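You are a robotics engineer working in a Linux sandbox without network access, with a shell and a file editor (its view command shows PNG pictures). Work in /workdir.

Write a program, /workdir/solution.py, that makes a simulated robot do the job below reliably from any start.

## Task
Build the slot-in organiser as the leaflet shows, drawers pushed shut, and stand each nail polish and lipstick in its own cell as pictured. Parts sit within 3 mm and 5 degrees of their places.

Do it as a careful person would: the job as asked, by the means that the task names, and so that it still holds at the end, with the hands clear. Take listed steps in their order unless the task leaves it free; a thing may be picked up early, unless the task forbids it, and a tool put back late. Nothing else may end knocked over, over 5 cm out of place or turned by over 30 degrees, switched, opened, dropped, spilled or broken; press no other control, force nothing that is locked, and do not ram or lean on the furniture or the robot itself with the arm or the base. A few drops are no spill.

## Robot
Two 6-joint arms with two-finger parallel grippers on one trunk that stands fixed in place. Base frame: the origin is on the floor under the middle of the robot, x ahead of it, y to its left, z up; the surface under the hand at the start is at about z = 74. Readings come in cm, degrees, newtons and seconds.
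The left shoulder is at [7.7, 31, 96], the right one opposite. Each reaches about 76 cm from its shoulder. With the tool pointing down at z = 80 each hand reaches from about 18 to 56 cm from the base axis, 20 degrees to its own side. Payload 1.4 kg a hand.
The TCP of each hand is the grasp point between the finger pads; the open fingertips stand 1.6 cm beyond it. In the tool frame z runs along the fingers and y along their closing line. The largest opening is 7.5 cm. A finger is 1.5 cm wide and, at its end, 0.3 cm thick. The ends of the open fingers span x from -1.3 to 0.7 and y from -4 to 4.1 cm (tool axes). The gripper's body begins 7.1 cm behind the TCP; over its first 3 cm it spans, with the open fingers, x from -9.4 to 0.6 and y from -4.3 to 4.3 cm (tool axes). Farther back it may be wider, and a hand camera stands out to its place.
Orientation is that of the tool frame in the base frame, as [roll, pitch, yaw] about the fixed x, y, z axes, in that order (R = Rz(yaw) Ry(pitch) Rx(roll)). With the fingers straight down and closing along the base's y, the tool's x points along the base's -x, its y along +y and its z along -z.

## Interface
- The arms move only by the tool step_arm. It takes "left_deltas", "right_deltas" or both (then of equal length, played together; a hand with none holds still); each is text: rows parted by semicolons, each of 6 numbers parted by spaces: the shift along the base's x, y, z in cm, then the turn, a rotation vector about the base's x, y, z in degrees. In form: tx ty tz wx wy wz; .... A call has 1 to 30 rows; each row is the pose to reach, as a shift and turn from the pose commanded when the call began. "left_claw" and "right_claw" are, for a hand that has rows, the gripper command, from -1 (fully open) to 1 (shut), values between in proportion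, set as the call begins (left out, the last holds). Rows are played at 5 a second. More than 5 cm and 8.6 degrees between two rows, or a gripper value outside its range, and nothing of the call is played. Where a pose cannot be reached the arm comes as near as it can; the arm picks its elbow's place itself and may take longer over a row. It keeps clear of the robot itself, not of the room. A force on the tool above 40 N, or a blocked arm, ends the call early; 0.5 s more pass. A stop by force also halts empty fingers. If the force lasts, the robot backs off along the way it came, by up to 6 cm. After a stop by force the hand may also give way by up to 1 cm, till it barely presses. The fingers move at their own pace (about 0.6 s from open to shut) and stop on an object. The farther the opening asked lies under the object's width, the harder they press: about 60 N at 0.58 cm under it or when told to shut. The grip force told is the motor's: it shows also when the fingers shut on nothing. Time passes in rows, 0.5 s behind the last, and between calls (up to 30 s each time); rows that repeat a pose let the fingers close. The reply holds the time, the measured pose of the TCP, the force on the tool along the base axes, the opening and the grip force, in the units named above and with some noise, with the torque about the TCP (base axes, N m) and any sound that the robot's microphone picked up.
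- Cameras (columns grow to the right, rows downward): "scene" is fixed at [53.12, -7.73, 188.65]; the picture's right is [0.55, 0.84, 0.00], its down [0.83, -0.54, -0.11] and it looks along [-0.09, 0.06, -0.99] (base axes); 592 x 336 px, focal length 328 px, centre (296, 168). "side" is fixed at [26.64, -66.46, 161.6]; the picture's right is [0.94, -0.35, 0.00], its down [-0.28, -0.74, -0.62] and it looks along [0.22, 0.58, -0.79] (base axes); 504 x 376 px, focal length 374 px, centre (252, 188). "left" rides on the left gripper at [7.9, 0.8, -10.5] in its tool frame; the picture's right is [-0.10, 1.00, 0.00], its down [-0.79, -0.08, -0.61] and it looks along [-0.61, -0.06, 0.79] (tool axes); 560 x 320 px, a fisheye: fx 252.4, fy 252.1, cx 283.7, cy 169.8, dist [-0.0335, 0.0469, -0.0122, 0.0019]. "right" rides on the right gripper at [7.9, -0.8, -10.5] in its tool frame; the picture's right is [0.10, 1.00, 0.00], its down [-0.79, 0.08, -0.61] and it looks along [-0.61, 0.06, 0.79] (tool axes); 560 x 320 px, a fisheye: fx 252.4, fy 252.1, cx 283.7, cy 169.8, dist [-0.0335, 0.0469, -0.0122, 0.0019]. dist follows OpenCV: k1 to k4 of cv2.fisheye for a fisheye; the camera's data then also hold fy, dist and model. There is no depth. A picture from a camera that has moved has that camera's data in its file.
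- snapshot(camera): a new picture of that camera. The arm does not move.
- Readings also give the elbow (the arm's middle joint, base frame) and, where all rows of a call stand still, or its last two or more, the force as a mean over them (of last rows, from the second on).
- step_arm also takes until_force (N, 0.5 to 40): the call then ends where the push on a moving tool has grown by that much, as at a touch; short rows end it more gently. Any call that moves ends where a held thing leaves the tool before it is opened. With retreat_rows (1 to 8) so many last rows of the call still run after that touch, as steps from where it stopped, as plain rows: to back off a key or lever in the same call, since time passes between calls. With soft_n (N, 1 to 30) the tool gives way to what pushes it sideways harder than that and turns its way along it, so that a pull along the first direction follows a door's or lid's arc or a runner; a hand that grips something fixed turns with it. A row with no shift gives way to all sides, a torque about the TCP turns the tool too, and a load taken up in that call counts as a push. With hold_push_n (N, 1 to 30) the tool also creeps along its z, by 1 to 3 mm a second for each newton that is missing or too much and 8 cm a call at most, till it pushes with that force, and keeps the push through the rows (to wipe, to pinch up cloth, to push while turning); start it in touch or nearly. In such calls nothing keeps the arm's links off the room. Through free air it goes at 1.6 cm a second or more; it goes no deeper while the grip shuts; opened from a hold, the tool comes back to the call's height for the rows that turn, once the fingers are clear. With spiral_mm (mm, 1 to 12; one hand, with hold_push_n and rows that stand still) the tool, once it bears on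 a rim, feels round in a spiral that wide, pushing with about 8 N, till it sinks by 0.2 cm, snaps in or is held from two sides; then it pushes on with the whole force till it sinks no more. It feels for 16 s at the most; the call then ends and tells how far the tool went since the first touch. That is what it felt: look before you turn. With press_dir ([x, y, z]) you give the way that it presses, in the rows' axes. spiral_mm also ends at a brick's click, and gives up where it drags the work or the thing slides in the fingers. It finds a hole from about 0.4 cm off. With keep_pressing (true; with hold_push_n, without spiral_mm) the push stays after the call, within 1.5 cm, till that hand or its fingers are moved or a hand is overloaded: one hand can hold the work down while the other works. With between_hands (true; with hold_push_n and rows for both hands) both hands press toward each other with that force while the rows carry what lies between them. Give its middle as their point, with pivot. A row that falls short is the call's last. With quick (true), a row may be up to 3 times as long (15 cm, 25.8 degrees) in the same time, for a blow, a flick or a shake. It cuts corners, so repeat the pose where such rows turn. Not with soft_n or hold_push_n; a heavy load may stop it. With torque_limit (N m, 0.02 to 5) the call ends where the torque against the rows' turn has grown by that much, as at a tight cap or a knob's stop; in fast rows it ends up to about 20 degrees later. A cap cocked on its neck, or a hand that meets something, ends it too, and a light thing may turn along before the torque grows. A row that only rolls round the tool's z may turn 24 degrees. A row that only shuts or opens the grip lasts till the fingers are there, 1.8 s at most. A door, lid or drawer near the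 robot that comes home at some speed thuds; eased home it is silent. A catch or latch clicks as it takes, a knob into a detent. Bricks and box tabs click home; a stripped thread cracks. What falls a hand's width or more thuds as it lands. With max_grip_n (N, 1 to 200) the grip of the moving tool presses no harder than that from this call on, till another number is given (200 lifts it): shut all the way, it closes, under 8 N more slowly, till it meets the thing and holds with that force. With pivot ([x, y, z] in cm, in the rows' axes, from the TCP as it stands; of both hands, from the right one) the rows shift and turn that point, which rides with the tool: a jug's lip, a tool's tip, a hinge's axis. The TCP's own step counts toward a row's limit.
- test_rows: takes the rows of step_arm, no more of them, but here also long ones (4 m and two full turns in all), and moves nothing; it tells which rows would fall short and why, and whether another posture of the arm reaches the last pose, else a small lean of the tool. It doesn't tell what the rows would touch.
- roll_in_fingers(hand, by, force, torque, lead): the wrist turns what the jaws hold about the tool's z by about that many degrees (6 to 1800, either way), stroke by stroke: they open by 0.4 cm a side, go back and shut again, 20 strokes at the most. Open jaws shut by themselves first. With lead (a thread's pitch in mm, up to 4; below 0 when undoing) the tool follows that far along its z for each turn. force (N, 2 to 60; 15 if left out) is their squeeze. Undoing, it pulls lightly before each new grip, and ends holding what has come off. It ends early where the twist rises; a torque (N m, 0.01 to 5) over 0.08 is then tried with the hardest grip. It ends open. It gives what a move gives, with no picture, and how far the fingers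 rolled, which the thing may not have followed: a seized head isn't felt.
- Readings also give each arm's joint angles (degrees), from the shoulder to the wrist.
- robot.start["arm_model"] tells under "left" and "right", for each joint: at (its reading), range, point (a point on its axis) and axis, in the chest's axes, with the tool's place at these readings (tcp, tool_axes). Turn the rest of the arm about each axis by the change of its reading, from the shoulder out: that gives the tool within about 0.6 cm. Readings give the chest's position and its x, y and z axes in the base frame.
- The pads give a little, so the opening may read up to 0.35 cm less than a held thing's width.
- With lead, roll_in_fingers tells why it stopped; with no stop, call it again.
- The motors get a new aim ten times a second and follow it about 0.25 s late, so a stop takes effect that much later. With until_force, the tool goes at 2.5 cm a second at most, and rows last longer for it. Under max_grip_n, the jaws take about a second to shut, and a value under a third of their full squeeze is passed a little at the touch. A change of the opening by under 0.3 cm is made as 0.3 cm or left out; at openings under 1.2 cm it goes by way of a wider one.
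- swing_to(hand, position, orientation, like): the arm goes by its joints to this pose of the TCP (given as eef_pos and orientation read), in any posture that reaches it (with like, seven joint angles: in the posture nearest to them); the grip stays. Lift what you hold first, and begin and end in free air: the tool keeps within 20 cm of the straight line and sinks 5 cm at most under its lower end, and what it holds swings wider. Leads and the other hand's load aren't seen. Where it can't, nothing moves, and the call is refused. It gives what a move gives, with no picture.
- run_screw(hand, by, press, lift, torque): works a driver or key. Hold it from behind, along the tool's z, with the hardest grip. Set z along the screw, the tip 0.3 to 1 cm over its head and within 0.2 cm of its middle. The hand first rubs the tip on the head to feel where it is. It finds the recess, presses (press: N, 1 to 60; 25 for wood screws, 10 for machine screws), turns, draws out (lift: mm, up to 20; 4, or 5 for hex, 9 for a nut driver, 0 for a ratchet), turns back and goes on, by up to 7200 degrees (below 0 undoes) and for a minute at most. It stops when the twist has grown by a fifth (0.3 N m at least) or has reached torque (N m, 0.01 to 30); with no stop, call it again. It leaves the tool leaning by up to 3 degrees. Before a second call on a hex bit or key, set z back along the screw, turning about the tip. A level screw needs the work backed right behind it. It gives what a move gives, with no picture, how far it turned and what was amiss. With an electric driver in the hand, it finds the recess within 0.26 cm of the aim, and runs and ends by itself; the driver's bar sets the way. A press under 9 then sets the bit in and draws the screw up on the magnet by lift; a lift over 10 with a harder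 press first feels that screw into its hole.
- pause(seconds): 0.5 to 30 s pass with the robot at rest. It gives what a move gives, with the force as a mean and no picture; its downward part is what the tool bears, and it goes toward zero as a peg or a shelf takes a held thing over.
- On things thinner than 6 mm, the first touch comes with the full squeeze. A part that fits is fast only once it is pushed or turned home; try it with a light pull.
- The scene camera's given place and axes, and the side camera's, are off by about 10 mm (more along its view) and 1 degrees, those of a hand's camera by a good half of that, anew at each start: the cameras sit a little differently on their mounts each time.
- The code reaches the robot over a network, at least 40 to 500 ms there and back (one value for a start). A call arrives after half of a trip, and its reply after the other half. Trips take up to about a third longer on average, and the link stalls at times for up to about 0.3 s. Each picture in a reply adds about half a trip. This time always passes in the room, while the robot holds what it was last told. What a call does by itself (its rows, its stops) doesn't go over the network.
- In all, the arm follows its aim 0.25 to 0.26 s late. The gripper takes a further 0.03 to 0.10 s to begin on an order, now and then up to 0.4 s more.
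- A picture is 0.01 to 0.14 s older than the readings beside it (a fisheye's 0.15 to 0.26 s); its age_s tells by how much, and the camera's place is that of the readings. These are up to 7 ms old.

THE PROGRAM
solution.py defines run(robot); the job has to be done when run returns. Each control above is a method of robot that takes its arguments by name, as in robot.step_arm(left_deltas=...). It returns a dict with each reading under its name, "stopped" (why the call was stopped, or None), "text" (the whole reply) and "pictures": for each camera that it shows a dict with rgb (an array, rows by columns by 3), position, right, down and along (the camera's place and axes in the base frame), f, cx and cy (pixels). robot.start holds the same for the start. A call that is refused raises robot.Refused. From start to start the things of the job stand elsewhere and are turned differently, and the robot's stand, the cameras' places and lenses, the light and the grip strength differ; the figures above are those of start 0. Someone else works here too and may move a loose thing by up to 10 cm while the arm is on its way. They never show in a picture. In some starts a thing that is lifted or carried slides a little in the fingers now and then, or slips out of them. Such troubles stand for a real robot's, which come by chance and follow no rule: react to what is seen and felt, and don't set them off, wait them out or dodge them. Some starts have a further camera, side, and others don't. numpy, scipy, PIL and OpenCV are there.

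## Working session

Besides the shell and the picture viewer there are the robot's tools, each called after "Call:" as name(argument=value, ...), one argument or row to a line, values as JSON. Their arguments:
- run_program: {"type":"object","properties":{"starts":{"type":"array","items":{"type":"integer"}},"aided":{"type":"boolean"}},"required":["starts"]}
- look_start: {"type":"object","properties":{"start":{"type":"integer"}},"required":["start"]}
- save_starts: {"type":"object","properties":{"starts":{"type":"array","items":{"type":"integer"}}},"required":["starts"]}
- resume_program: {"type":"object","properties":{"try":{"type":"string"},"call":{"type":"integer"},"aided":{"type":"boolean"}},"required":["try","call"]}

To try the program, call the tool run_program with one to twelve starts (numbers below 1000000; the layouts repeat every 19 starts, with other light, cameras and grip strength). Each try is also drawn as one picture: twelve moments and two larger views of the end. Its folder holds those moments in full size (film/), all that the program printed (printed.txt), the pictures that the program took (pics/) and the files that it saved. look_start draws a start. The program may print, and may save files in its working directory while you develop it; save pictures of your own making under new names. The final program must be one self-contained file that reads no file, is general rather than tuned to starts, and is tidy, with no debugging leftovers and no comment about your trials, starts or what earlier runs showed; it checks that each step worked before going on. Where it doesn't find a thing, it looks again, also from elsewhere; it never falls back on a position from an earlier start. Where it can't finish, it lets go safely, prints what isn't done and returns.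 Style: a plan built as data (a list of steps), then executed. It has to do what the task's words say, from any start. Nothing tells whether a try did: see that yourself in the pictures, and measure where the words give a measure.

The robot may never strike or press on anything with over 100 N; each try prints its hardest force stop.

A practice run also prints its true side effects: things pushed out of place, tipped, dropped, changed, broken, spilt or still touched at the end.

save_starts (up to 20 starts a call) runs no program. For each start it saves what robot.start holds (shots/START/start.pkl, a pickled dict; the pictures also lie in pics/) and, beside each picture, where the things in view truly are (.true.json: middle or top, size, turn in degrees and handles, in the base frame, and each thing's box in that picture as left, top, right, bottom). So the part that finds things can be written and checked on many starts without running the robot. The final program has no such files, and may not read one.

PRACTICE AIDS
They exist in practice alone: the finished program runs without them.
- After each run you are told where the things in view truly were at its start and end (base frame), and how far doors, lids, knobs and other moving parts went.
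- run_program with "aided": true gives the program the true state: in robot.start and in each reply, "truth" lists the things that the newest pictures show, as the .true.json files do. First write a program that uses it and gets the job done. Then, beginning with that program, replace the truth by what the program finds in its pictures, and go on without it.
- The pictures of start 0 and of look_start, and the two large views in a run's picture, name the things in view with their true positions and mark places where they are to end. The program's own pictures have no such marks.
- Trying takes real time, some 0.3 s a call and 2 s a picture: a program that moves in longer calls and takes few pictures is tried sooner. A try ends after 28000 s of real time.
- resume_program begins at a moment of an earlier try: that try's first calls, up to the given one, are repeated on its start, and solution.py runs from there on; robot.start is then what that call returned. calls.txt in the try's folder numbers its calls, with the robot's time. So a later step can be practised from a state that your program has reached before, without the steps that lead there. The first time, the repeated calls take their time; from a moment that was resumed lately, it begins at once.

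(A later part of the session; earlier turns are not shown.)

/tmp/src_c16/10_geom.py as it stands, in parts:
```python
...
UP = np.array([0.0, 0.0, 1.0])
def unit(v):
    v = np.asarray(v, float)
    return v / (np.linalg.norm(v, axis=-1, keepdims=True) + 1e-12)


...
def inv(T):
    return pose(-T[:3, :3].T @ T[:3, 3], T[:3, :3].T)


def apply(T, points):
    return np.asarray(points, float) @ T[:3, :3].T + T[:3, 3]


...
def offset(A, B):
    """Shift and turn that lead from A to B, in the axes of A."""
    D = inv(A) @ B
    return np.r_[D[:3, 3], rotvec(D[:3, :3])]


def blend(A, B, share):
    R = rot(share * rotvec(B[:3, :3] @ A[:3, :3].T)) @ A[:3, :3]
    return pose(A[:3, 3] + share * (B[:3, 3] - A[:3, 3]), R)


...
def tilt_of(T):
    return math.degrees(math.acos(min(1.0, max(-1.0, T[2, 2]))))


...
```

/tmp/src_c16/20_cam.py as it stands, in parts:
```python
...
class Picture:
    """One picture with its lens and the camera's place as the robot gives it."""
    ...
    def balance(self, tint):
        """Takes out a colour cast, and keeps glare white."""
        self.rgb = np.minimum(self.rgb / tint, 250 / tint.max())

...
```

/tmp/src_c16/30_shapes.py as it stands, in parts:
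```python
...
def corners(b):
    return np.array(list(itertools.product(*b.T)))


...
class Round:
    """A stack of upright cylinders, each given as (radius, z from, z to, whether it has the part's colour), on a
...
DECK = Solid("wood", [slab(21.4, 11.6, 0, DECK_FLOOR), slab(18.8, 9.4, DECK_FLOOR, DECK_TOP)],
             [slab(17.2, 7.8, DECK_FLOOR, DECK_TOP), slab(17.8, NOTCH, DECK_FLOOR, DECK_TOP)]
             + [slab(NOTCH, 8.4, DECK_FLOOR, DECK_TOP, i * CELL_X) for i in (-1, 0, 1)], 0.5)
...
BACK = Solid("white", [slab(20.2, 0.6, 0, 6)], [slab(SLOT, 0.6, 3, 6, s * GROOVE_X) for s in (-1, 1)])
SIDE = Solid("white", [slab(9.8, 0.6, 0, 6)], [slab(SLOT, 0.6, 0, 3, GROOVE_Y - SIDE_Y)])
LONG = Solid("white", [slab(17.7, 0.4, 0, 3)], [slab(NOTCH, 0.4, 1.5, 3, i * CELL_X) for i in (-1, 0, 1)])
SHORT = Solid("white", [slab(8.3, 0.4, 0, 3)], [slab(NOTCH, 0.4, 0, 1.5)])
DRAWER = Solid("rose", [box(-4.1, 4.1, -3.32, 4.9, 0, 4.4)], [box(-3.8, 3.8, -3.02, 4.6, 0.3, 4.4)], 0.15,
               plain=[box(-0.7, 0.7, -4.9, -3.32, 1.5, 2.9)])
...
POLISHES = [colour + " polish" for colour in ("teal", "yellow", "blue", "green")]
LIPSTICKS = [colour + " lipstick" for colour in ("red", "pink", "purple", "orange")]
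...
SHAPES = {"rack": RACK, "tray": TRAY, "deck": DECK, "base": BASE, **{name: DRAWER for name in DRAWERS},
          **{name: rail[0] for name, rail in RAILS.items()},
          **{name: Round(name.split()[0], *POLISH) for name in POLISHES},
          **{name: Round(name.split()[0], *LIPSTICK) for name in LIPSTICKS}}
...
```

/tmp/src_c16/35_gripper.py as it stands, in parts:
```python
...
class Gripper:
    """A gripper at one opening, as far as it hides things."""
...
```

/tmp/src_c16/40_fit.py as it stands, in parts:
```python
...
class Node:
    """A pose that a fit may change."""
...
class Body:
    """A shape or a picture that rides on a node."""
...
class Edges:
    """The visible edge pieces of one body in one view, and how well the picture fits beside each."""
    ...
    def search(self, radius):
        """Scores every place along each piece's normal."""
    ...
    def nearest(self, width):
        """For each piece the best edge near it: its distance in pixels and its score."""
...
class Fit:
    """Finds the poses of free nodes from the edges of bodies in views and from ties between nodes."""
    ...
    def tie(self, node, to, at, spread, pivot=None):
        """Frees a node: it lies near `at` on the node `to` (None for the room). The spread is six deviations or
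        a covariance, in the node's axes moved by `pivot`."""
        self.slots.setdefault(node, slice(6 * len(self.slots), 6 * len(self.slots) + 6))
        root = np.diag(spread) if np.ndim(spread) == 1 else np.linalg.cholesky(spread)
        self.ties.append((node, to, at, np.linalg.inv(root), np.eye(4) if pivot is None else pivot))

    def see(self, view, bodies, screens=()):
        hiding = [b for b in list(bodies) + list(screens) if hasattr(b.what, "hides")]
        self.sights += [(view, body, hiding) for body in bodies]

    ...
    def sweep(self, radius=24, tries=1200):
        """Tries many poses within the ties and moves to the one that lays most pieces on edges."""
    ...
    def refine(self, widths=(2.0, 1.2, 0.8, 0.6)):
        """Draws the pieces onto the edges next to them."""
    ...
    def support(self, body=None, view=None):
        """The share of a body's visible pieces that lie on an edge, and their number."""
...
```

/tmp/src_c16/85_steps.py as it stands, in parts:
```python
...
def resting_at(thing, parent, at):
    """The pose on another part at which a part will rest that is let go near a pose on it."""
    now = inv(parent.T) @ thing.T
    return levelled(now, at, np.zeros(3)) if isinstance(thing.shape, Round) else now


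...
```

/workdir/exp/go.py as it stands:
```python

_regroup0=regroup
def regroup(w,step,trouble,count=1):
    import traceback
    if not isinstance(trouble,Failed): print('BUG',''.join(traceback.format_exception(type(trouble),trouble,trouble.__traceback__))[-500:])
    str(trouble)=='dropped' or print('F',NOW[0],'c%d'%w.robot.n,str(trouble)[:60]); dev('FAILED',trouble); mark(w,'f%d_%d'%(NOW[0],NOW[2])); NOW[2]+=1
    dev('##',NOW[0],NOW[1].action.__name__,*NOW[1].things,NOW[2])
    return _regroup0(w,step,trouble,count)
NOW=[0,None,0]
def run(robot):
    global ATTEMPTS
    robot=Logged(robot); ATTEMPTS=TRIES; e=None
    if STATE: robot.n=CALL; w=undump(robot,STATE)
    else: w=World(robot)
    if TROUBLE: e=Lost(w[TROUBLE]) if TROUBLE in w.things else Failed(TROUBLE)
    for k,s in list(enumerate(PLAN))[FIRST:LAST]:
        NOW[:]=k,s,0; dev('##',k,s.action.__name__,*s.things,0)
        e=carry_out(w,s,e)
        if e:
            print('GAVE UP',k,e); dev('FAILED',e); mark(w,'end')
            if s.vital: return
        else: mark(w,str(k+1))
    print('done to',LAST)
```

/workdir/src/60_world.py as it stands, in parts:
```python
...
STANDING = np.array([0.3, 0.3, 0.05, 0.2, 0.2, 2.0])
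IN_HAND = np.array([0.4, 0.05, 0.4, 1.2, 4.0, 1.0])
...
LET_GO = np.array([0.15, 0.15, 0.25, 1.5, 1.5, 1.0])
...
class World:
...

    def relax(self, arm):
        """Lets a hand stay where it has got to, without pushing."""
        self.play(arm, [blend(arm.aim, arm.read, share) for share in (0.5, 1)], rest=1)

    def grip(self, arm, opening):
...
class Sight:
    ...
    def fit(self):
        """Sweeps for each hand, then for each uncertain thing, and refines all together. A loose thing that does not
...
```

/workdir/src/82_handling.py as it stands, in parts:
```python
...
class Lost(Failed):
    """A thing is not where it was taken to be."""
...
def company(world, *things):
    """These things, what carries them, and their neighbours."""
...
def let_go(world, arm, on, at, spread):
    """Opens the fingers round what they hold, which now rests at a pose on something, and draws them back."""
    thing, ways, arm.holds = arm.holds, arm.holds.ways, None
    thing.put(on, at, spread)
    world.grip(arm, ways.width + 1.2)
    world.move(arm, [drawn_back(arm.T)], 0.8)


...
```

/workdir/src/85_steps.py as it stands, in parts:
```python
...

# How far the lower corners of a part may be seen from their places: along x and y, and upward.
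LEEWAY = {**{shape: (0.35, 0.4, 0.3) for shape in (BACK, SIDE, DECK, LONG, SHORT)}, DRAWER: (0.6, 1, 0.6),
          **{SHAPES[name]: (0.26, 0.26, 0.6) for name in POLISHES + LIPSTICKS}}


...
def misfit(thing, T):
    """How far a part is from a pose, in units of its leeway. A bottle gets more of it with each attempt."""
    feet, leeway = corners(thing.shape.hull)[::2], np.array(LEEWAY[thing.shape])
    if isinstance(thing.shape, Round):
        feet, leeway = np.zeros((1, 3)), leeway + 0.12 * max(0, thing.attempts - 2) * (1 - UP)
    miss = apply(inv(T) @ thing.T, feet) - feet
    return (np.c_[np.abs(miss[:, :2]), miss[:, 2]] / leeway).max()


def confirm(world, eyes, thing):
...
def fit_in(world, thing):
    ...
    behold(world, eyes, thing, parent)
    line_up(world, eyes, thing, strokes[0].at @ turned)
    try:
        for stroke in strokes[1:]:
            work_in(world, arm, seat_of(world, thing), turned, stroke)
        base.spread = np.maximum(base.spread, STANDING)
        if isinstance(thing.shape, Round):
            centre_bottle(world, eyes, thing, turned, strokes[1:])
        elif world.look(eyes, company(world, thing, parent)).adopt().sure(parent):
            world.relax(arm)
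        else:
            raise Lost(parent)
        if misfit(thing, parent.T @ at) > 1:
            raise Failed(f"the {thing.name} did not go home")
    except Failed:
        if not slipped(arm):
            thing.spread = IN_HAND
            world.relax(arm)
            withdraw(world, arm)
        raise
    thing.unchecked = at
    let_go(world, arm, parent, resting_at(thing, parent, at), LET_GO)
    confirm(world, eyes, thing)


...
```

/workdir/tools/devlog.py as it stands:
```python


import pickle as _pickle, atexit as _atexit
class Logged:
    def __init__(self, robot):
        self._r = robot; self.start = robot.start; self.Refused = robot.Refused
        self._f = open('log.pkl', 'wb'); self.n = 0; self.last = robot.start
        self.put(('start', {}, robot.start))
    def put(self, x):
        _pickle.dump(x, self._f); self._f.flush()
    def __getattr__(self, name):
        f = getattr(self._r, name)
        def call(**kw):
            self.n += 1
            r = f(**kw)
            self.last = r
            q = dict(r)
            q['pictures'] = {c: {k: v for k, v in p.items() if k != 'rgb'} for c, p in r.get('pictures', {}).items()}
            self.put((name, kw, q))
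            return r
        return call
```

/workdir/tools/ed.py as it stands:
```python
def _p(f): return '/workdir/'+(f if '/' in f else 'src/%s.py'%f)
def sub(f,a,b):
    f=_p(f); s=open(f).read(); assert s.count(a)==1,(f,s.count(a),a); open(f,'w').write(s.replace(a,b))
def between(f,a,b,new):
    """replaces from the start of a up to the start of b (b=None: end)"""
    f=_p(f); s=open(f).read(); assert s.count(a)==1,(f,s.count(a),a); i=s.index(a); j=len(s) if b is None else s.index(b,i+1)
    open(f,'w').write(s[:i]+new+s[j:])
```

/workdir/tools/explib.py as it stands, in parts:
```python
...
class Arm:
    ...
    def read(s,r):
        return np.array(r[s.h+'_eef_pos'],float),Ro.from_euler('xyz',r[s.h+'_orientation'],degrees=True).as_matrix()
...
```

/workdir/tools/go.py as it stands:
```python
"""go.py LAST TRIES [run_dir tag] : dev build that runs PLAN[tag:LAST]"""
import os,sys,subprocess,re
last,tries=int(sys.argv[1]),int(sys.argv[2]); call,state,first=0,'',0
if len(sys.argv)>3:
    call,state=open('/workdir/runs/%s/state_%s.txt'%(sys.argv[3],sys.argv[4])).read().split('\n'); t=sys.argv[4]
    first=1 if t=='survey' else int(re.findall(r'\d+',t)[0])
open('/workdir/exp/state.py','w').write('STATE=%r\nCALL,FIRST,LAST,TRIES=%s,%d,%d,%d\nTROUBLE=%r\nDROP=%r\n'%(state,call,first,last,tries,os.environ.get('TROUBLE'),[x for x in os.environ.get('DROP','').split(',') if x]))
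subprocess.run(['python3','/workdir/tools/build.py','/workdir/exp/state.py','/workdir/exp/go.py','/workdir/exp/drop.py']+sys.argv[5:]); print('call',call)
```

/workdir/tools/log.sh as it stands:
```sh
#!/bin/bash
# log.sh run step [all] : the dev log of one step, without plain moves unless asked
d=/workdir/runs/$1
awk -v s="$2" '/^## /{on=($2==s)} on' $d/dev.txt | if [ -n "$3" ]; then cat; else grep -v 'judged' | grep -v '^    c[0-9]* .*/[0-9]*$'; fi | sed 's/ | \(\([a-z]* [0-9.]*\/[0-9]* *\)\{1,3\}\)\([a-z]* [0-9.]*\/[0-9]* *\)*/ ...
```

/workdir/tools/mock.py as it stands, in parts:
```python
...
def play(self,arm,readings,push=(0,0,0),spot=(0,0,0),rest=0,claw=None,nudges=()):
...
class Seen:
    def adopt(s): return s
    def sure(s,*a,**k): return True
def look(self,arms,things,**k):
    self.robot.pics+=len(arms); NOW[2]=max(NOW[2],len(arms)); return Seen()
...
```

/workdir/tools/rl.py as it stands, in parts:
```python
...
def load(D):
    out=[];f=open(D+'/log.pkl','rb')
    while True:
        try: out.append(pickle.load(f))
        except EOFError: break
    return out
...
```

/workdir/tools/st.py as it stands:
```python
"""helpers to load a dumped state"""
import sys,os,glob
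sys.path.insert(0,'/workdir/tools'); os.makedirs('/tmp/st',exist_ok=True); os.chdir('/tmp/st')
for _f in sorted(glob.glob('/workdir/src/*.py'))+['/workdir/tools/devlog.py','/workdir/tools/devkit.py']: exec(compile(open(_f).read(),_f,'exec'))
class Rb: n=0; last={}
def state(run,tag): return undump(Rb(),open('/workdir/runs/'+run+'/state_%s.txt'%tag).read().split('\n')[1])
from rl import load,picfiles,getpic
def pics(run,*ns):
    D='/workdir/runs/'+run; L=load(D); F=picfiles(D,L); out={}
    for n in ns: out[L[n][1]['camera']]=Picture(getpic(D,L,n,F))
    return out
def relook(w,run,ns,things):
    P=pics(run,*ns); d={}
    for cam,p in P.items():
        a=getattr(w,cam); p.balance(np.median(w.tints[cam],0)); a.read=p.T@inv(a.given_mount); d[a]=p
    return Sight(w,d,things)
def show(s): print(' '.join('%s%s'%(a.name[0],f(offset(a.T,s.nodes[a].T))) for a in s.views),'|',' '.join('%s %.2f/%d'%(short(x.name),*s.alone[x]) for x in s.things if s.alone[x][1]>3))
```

```bash
cd /workdir; cat > tools/cal.py <<'E'
import pickle
exec(open('/workdir/tools/st.py').read())
looks=pickle.load(open('/tmp/gA.pkl','rb'))+pickle.load(open('/tmp/gB.pkl','rb'))
def views(o):
    out={}
    for a,(d,tint,T) in o['views'].items():
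        p=Picture(d); p.balance(tint); out[a]=Body(p,Node(T))
    return out
def screens(o): return [Body(Gripper(op),Node(T)) for T,op in o['hands'].values()]
def prior(o): return o['hands'][o['own']][0]@o['at']
def truepose(o,h):
    T=prior(o).copy(); T[:3,3]+=np.array(o['truth']['centre'])+o['deck']-apply(T,h*UP); return T
good=[o for o in looks if o['held'] and o['truth'] and o['name'].split()[0] in o['truth']['name'] and np.ndim(o['deck'])]
if __name__=='__main__':
  for kind,h in (('polish',4.0),('lipstick',3.7)):
    rows=[]
    for o in good:
        if kind not in o['name']: continue
        sh=SHAPES[o['name']]; T=truepose(o,h); v=views(o)[o['own']]; b=Body(sh,Node(T))
        e=Edges(v,b,[b]+screens(o)); e.search(7); d,s=e.nearest(3.0); cm=d/np.linalg.norm(e.slope,axis=1)
        eye=apply(inv(T),v.T[:3,3]); c=(e.p[:,:2]@unit(eye[:2]))/np.linalg.norm(e.p[:,:2],axis=1); z=e.p[:,2]
        z1=sh.drums[0][2]
        cls={'foot':(z<.1)&(c>.8),'footside':(z<.1)&(c<.6),'shn':(abs(z-z1)<.01)&(c>.7),'shf':(abs(z-z1)<.01)&(c<-.3),'flank':(z>.1)&(z<z1-.05),'capf':(z>7.8)&(c<-.6)}
        r=[np.median(cm[m&(s>.2)]) if (m&(s>.2)).sum()>2 else np.nan for m in cls.values()]
        rows.append([math.degrees(math.atan2(eye[2],np.hypot(*eye[:2])-1.5)),o['truth']['tilt'],tilt_of(T)]+r)
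    rows=np.array(sorted(rows)); print(kind,'elev truetilt priortilt',list(cls))
    for ch in np.array_split(rows,6 if kind=='polish' else 4): print(len(ch),np.nanmedian(ch,0),np.nanstd(ch[:,3:],0))
    print(good[0]['truth'],[o['truth'] for o in good if 'lip' in o['name']][0])
E
python3 tools/cal.py 2>&1 | grep -v Warn | grep -v "return\|var ="
```

```text
  for ch in np.array_split(rows,6 if kind=='polish' else 4): print(len(ch),np.nanmedian(ch,0),np.nanstd(ch[:,3:],0))
polish elev truetilt priortilt ['foot', 'footside', 'shn', 'shf', 'flank', 'capf']
8 [47.4   0.5   0.9   0.12  0.21  0.05 -0.14 -0.04  0.09] [0.03 0.02 0.03 0.04 0.05 0.03]
7 [52.95  1.    0.56  0.16  0.18  0.05 -0.04 -0.06  0.06] [0.12 0.1  0.06 0.06 0.08 0.05]
7 [58.22  2.    1.36  0.11  0.17 -0.01 -0.08 -0.07  0.08] [0.07 0.05 0.04 0.18 0.05 0.06]
7 [60.5   1.    1.43  0.22  0.07  0.04 -0.04 -0.06  0.01] [0.07 0.23 0.07 0.04 0.04 0.06]
7 [63.48  1.    0.62  0.23  0.3   0.04 -0.03 -0.06  0.01] [0.07 0.08 0.05 0.05 0.06 0.05]
7 [74.42  1.    1.41   nan   nan  0.03 -0.1  -0.25 -0.  ] [ nan  nan 0.02 0.   0.09 0.02]
{'name': 'teal nail polish', 'centre': [44.0, -2.2, 90.3], 'size': [3.1, 3.0, 8.0], 'yaw': 31.0, 'tilt': 1, 'foot_top_z': [86.3, 94.4]} {'name': 'red lipstick', 'centre': [40.4, -1.0, 93.8], 'size': [2.2, 2.2, 7.4], 'yaw': -158.0, 'tilt': 0, 'foot_top_z': [90.1, 97.5]}
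lipstick elev truetilt priortilt ['foot', 'footside', 'shn', 'shf', 'flank', 'capf']
3 [45.54  1.    0.5   0.07  0.01 -0.03 -0.01 -0.01   nan] [0.09 0.04 0.04 0.07 0.01  nan]
3 [58.19  1.    0.36  0.04  0.02 -0.01 -0.14 -0.04   nan] [0.05 0.05 0.04 0.07 0.03  nan]
3 [60.93  1.    0.42  0.04  0.05 -0.07 -0.07 -0.02   nan] [0.04 0.03 0.07 0.03 0.04  nan]
2 [67.47  1.    1.08 -0.01  0.01  0.05 -0.04  0.01   nan] [0.05 0.05 0.01 0.01 0.07  nan]
{'name': 'teal nail polish', 'centre': [44.0, -2.2, 90.3], 'size': [3.1, 3.0, 8.0], 'yaw': 31.0, 'tilt': 1, 'foot_top_z': [86.3, 94.4]} {'name': 'red lipstick', 'centre': [40.4, -1.0, 93.8], 'size': [2.2, 2.2, 7.4], 'yaw': -158.0, 'tilt': 0, 'foot_top_z': [90.1, 97.5]}
```

```bash
cd /workdir; cat > tools/cal2.py <<'E'
exec(open('/workdir/tools/cal.py').read().split("if __name__")[0])
def held_fit(o,sh,h,spread=IN_HAND):
    V=views(o); hand=Node(o['hands'][o['own']][0]); nd=Node(prior(o)); fit=Fit(); fit.tie(nd,hand,o['at'],spread,o['pivot']); b=Body(sh,nd)
    for v in V.values(): fit.see(v,[b],screens(o))
    fit.sweep(22,600).refine()
    ref=truepose(o,h); side=np.sign(apply(inv(ref),V[o['own']].T[:3,3])[0]); e=offset(ref,nd.T)
    eye=apply(inv(ref),V[o['own']].T[:3,3])
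    return [math.degrees(math.atan2(eye[2],np.hypot(*eye[:2])-1.5)),e[0]*side,e[2],e[4]*side,e[1],tilt_of(nd.T)-o['truth']['tilt'],fit.support()[0]]
def stand_fit(o,sh):
    V=views(o); nd=Node(o['T']); fit=Fit(); fit.tie(nd,None,o['T'],STANDING); b=Body(sh,nd)
    for v in V.values(): fit.see(v,[b],screens(o))
    fit.refine(); return fit.support()[0]
def test(kind,h,model,spread=IN_HAND):
    R=np.array([held_fit(o,Round(o['name'].split()[0],*model),h,spread) for o in good if kind in o['name']])
    S=[stand_fit(o,Round(o['name'].split()[0],*model)) for o in looks[::3] if kind in o['name'] and not o['held']]
    lo=R[:,0]<58
    print(model,'\n  low: footx,z,ry,y,dtilt,sup',R[lo,1:].mean(0),R[lo,1:].std(0),'\n  high',R[~lo,1:].mean(0),R[~lo,1:].std(0),'stand %.3f %.3f'%(np.mean(S),np.percentile(S,10)),flush=True)
if __name__=='__main__':
  test('polish',4,[1.22,(1.53,0,3.45,True),(0.71,4.5,7.85,False)])
  test('polish',4,[1.46,(1.49,0,3.45,True),(0.71,4.5,7.97,False)])
  test('polish',4,[1.5,(1.5,0,3.4,True),(0.73,4.5,7.97,False)])
  test('polish',4,[1.4,(1.48,0,3.4,True),(0.73,4.5,7.95,False)])
  test('lipstick',3.7,[1.02,(1.09,0,7.4,True)])
  test('lipstick',3.7,[1.08,(1.08,0,7.35,True)])
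E
python3 tools/cal2.py 2>&1
```

```text
[1.22, (1.53, 0, 3.45, True), (0.71, 4.5, 7.85, False)] 
  low: footx,z,ry,y,dtilt,sup [ 0.16 -0.01 -1.47  0.02  0.98  0.81] [0.11 0.09 0.88 0.09 1.56 0.07] 
  high [ 0.19  0.   -1.79  0.09  0.67  0.85] [0.11 0.11 1.03 0.35 1.36 0.07] stand 0.875 0.829
[1.46, (1.49, 0, 3.45, True), (0.71, 4.5, 7.97, False)] 
  low: footx,z,ry,y,dtilt,sup [-0.08  0.02  1.95  0.05  1.03  0.84] [0.09 0.05 0.69 0.08 0.85 0.07] 
  high [0.04 0.05 0.94 0.09 0.55 0.84] [0.09 0.12 0.71 0.36 0.78 0.09] stand 0.888 0.795
[1.5, (1.5, 0, 3.4, True), (0.73, 4.5, 7.97, False)] 
  low: footx,z,ry,y,dtilt,sup [-0.12  0.05  2.32  0.05  1.36  0.84] [0.09 0.06 0.64 0.08 0.78 0.07] 
  high [-0.02  0.06  1.56  0.09  0.94  0.85] [0.09 0.12 0.62 0.36 0.82 0.08] stand 0.878 0.799
[1.4, (1.48, 0, 3.4, True), (0.73, 4.5, 7.95, False)] 
  low: footx,z,ry,y,dtilt,sup [-0.03  0.02  1.11  0.05  0.49  0.86] [0.08 0.06 0.54 0.08 0.58 0.05] 
  high [0.07 0.04 0.55 0.09 0.34 0.85] [0.08 0.12 0.6  0.36 0.73 0.07] stand 0.890 0.806
[1.02, (1.09, 0, 7.4, True)] 
  low: footx,z,ry,y,dtilt,sup [ 0.02 -0.03 -0.38  0.   -0.5   0.86] [0.1  0.05 0.98 0.05 0.83 0.03] 
  high [ 0.01 -0.07  0.46 -0.07  0.26  0.87] [0.05 0.03 0.45 0.05 0.55 0.03] stand 0.946 0.885
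[1.08, (1.08, 0, 7.35, True)] 
  low: footx,z,ry,y,dtilt,sup [ 0.02  0.05 -0.62 -0.   -0.19  0.85] [0.13 0.02 1.16 0.05 0.92 0.03] 
  high [-0.02  0.01  0.91 -0.07  0.67  0.87] [0.05 0.04 0.45 0.05 0.56 0.04] stand 0.947 0.897
```

```bash
cd /workdir; cat > /tmp/c3.py <<'E'
exec(open('/workdir/tools/cal2.py').read().split("if __name__")[0])
test('polish',4,[1.34,(1.49,0,3.42,True),(0.73,4.5,7.95,False)])
test('polish',4,[1.36,(1.5,0,3.45,True),(0.73,4.5,7.93,False)])
test('polish',4,[1.36,(1.5,0,3.5,True),(0.73,4.5,7.95,False)])
test('polish',4,[1.35,(1.5,0,3.45,True),(0.73,4.5,7.95,False)],IN_HAND*(1,1,1,1,.5,1))
E
python3 /tmp/c3.py; bash tools/log.sh 043_start65 21 | grep -v "^  L\|stroke" | sed -n 1,24p | cut -c1-130;  bash tools/log.sh 043_start65 21 | grep -o "grip.*"
```

```text
## 21 fit_in red lipstick 0
  SEIZE left ways 0 cost 2.1 [0.0 0.0 5.2] tool tilt 15
     truth redlip err[-0.06 -0.22 -0.02] yaw -0.0/-92 tilt 0.2/0
     truth redlip err[-0.07 -0.24 -0.00] yaw -0.0/-92 tilt 0.2/0
     truth redlip err[-0.01 0.00 -0.06] yaw -18.2/-158 tilt 0.4/0 dec err[0.00 0.03 0.01] yaw -107.6/-108 tilt 0.3/0
     truth redlip err[-0.04 0.06 -0.05] yaw -17.8/-158 tilt 0.8/1 dec err[0.02 0.02 0.02] yaw -107.6/-108 tilt 0.3/0
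     truth redlip err[-0.03 0.08 0.03] yaw -17.0/-157 tilt 0.2/1 dec err[0.01 0.01 0.02] yaw -107.6/-108 tilt 0.4/0
     truth redlip err[0.09 0.06 -0.14] yaw -17.7/-158 tilt 0.8/2 dec err[0.02 -0.01 0.02] yaw -107.6/-108 tilt 0.4/0
     truth redlip err[0.04 -0.04 -0.05] yaw -17.3/-157 tilt 0.8/2 dec err[-0.05 -0.07 0.04] yaw -107.7/-108 tilt 0.4/0
   misfit 0.55 [0.09 0.14 -0.11 0.4 0.2 0.4]
     truth redlip err[-0.12 0.06 0.05] yaw -17.3/-157 tilt 0.4/0 dec err[-0.04 -0.04 0.04] yaw -107.6/-108 tilt 0.4/0
   misfit 1.02 [-0.26 0.06 -0.01 0.0 -0.0 0.4]
     truth redlip err[-0.06 0.08 0.05] yaw -17.2/-157 tilt 0.4/0 dec err[-0.01 -0.01 0.04] yaw -107.5/-108 tilt 0.5/0
   misfit 0.86 [-0.22 0.07 -0.01 0.0 -0.0 0.4]
== 22 call 561 cpu 103
grip[0.20 0.03 -0.57 0.2 -0.6 -0.0]
grip[0.01 0.03 -0.04 0.3 0.3 0.0]
grip[0.05 0.07 -0.00 0.2 -0.7 -0.0]
grip[0.17 0.00 0.00 0.1 -0.4 0.0]
grip[0.06 0.00 0.00 0.1 -0.3 -0.0]Traceback (most recent call last):
  File "/tmp/c3.py", line 1, in <module>
    exec(open('/workdir/tools/cal2.py').read().split("if __name__")[0])
    ~~~~^^^^^^^^^^^^^^^^^^^^^^^^^^^^^^^^^^^^^^^^^^^^^^^^^^^^^^^^^^^^^^^
  File "<string>", line 1
    exec(open('/workdir/tools/cal.py').read().split("
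                                                    ^
SyntaxError: unterminated string literal (detected at line 1)
```

```bash
cd /workdir; cat > /tmp/c3.py <<'E'
exec(open('/workdir/tools/cal2.py').read().split("\nif __name__")[0])
test('polish',4,[1.34,(1.49,0,3.42,True),(0.73,4.5,7.95,False)])
test('polish',4,[1.36,(1.5,0,3.45,True),(0.73,4.5,7.93,False)])
test('polish',4,[1.36,(1.5,0,3.5,True),(0.73,4.5,7.95,False)])
test('polish',4,[1.35,(1.5,0,3.45,True),(0.73,4.5,7.95,False)],IN_HAND*(1,1,1,1,.5,1))
E
python3 /tmp/c3.py
```

```text
[1.34, (1.49, 0, 3.42, True), (0.73, 4.5, 7.95, False)] 
  low: footx,z,ry,y,dtilt,sup [ 0.03 -0.    0.35  0.05  0.32  0.86] [0.08 0.05 0.52 0.08 0.61 0.05] 
  high [ 0.1   0.01 -0.04  0.09  0.17  0.84] [0.1  0.12 0.78 0.36 0.79 0.07] stand 0.903 0.828
[1.36, (1.5, 0, 3.45, True), (0.73, 4.5, 7.93, False)] 
  low: footx,z,ry,y,dtilt,sup [ 0.02 -0.    0.58  0.05  0.32  0.85] [0.09 0.05 0.57 0.08 0.67 0.07] 
  high [ 0.1   0.01 -0.04  0.09  0.11  0.84] [0.08 0.11 0.59 0.35 0.76 0.08] stand 0.901 0.833
[1.36, (1.5, 0, 3.5, True), (0.73, 4.5, 7.95, False)] 
  low: footx,z,ry,y,dtilt,sup [-0.01 -0.03  0.9   0.04  0.37  0.84] [0.1  0.06 0.58 0.08 0.65 0.07] 
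  high [ 0.1  -0.01  0.    0.09  0.14  0.84] [0.08 0.12 0.58 0.36 0.74 0.08] stand 0.900 0.834
[1.35, (1.5, 0, 3.45, True), (0.73, 4.5, 7.95, False)] 
  low: footx,z,ry,y,dtilt,sup [ 0.02 -0.01  0.48  0.05  0.3   0.85] [0.09 0.05 0.54 0.08 0.66 0.06] 
  high [0.09 0.   0.04 0.09 0.12 0.84] [0.09 0.11 0.57 0.35 0.74 0.08] stand 0.903 0.831
```

```bash
cd /workdir; cp -r src /tmp/src_c17; python3 - <<'E'
exec(open('tools/ed.py').read())
sub('30_shapes','[1.22, (1.53, 0, 3.45, True), (0.71, 4.5, 7.85, False)]','[1.35, (1.5, 0, 3.43, True), (0.73, 4.5, 7.95, False)]')
sub('60_world','''    def relax(self, arm):
        """Lets a hand stay where it has got to, without pushing."""
        self.play(arm, [blend(arm.aim, arm.read, share) for share in (0.5, 1)], rest=1)
''','''    def relax(self, arm, kept=0.0):
        """Lets a hand stay where it has got to, with only a share of its push."""
        self.play(arm, [blend(arm.aim, arm.read, share) for share in (0.5, 1)], kept * arm.push, arm.spot, rest=1)
''')
sub('85_steps','''        elif world.look(eyes, company(world, thing, parent)).adopt().sure(parent):
            world.relax(arm)
        else:
            raise Lost(parent)
''','''        elif not world.look(eyes, company(world, thing, parent)).adopt().sure(parent):
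            raise Lost(parent)
''')
sub('85_steps','''    thing.unchecked = at
    let_go(world, arm, parent, resting_at(thing, parent, at), LET_GO)
''','''    left_at = resting_at(thing, parent, at)
    if arm.push.any():
        world.relax(arm, kept=0.25)
    thing.unchecked = at
    let_go(world, arm, parent, left_at, LET_GO)
''')
sub('85_steps','''    """How far a part is from a pose, in units of its leeway. A bottle gets more of it with each attempt."""
    feet, leeway = corners(thing.shape.hull)[::2], np.array(LEEWAY[thing.shape])
    if isinstance(thing.shape, Round):
        feet, leeway = np.zeros((1, 3)), leeway + 0.12 * max(0, thing.attempts - 2) * (1 - UP)
    miss = apply(inv(T) @ thing.T, feet) - feet
    return (np.c_[np.abs(miss[:, :2]), miss[:, 2]] / leeway).max()
''','''    """How far a part is from a pose, in units of its leeway. A bottle gets more of it with each attempt."""
    if isinstance(thing.shape, Round):
        x, y, z = offset(T, thing.T)[:3]
        return max(math.hypot(x, y) / (OFF_CENTRE + 0.1 * max(0, thing.attempts - 2)), z / 0.6)
    feet = corners(thing.shape.hull)[::2]
    miss = apply(inv(T) @ thing.T, feet) - feet
    return (np.c_[np.abs(miss[:, :2]), miss[:, 2]] / LEEWAY[thing.shape]).max()
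''')
sub('85_steps','''# How far the lower corners of a part may be seen from their places: along x and y, and upward.
LEEWAY = {**{shape: (0.35, 0.4, 0.3) for shape in (BACK, SIDE, DECK, LONG, SHORT)}, DRAWER: (0.6, 1, 0.6),
          **{SHAPES[name]: (0.26, 0.26, 0.6) for name in POLISHES + LIPSTICKS}}
''','''# How far the lower corners of a part may be seen from their places, along x and y and upward, and a bottle from its own.
LEEWAY = {**{shape: (0.35, 0.4, 0.3) for shape in (BACK, SIDE, DECK, LONG, SHORT)}, DRAWER: (0.6, 1, 0.6)}
OFF_CENTRE = 0.26
''')
E
grep -n "1\.53\|3\.06\|7\.85\|3\.45" src/*.py | cut -c1-150; python3 tools/go.py 99 9; ls st | head -3; (time python3 tools/mock.py st/0/s.txt st/7/s.txt) 2>&1 | tail -8
```

```text
src/30_shapes.py:178:RAILS = {"back panel": (BACK, 0, 12.25), "left side": (SIDE, -6.3, 7.85), "right side": (SIDE, 6.3, 7.85),
src/30_shapes.py:179:         "long divider": (LONG, 0, 3.45), "left divider": (SHORT, -6, -0.75), "right divider": (SHORT, 6, -0.75),
src/35_gripper.py:22:FINGER_OUTLINE = [(-4.71, 0.18, -3.4), (-0.84, 0, 1.34), (0.57, 0, 1.54), (0.63, 0.27, 1.53), (0.66, 0.75, -1.23),
src/70_grasp.py:83:    **{SHAPES[name]: [round_rescue(SHAPES[name], [1.8], 3.06, 0.6), round_rescue(SHAPES[name], [6.4], 1.48, 0.6)]
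3450 lines
call 0
0
1
10
0 calls 289 pics 199 t 962 cpu 25 1:site(40,0|-90) pull 7.5 | 3:l:redlip l:rac
7 calls 303 pics 203 t 1025 cpu 24 1:site(48,-12|-135) pull 15.0 | 2:r:yelpol r:bas | 3:r:oralip l:rac

real	0m49.533s
user	0m49.298s
sys	0m0.912s
```

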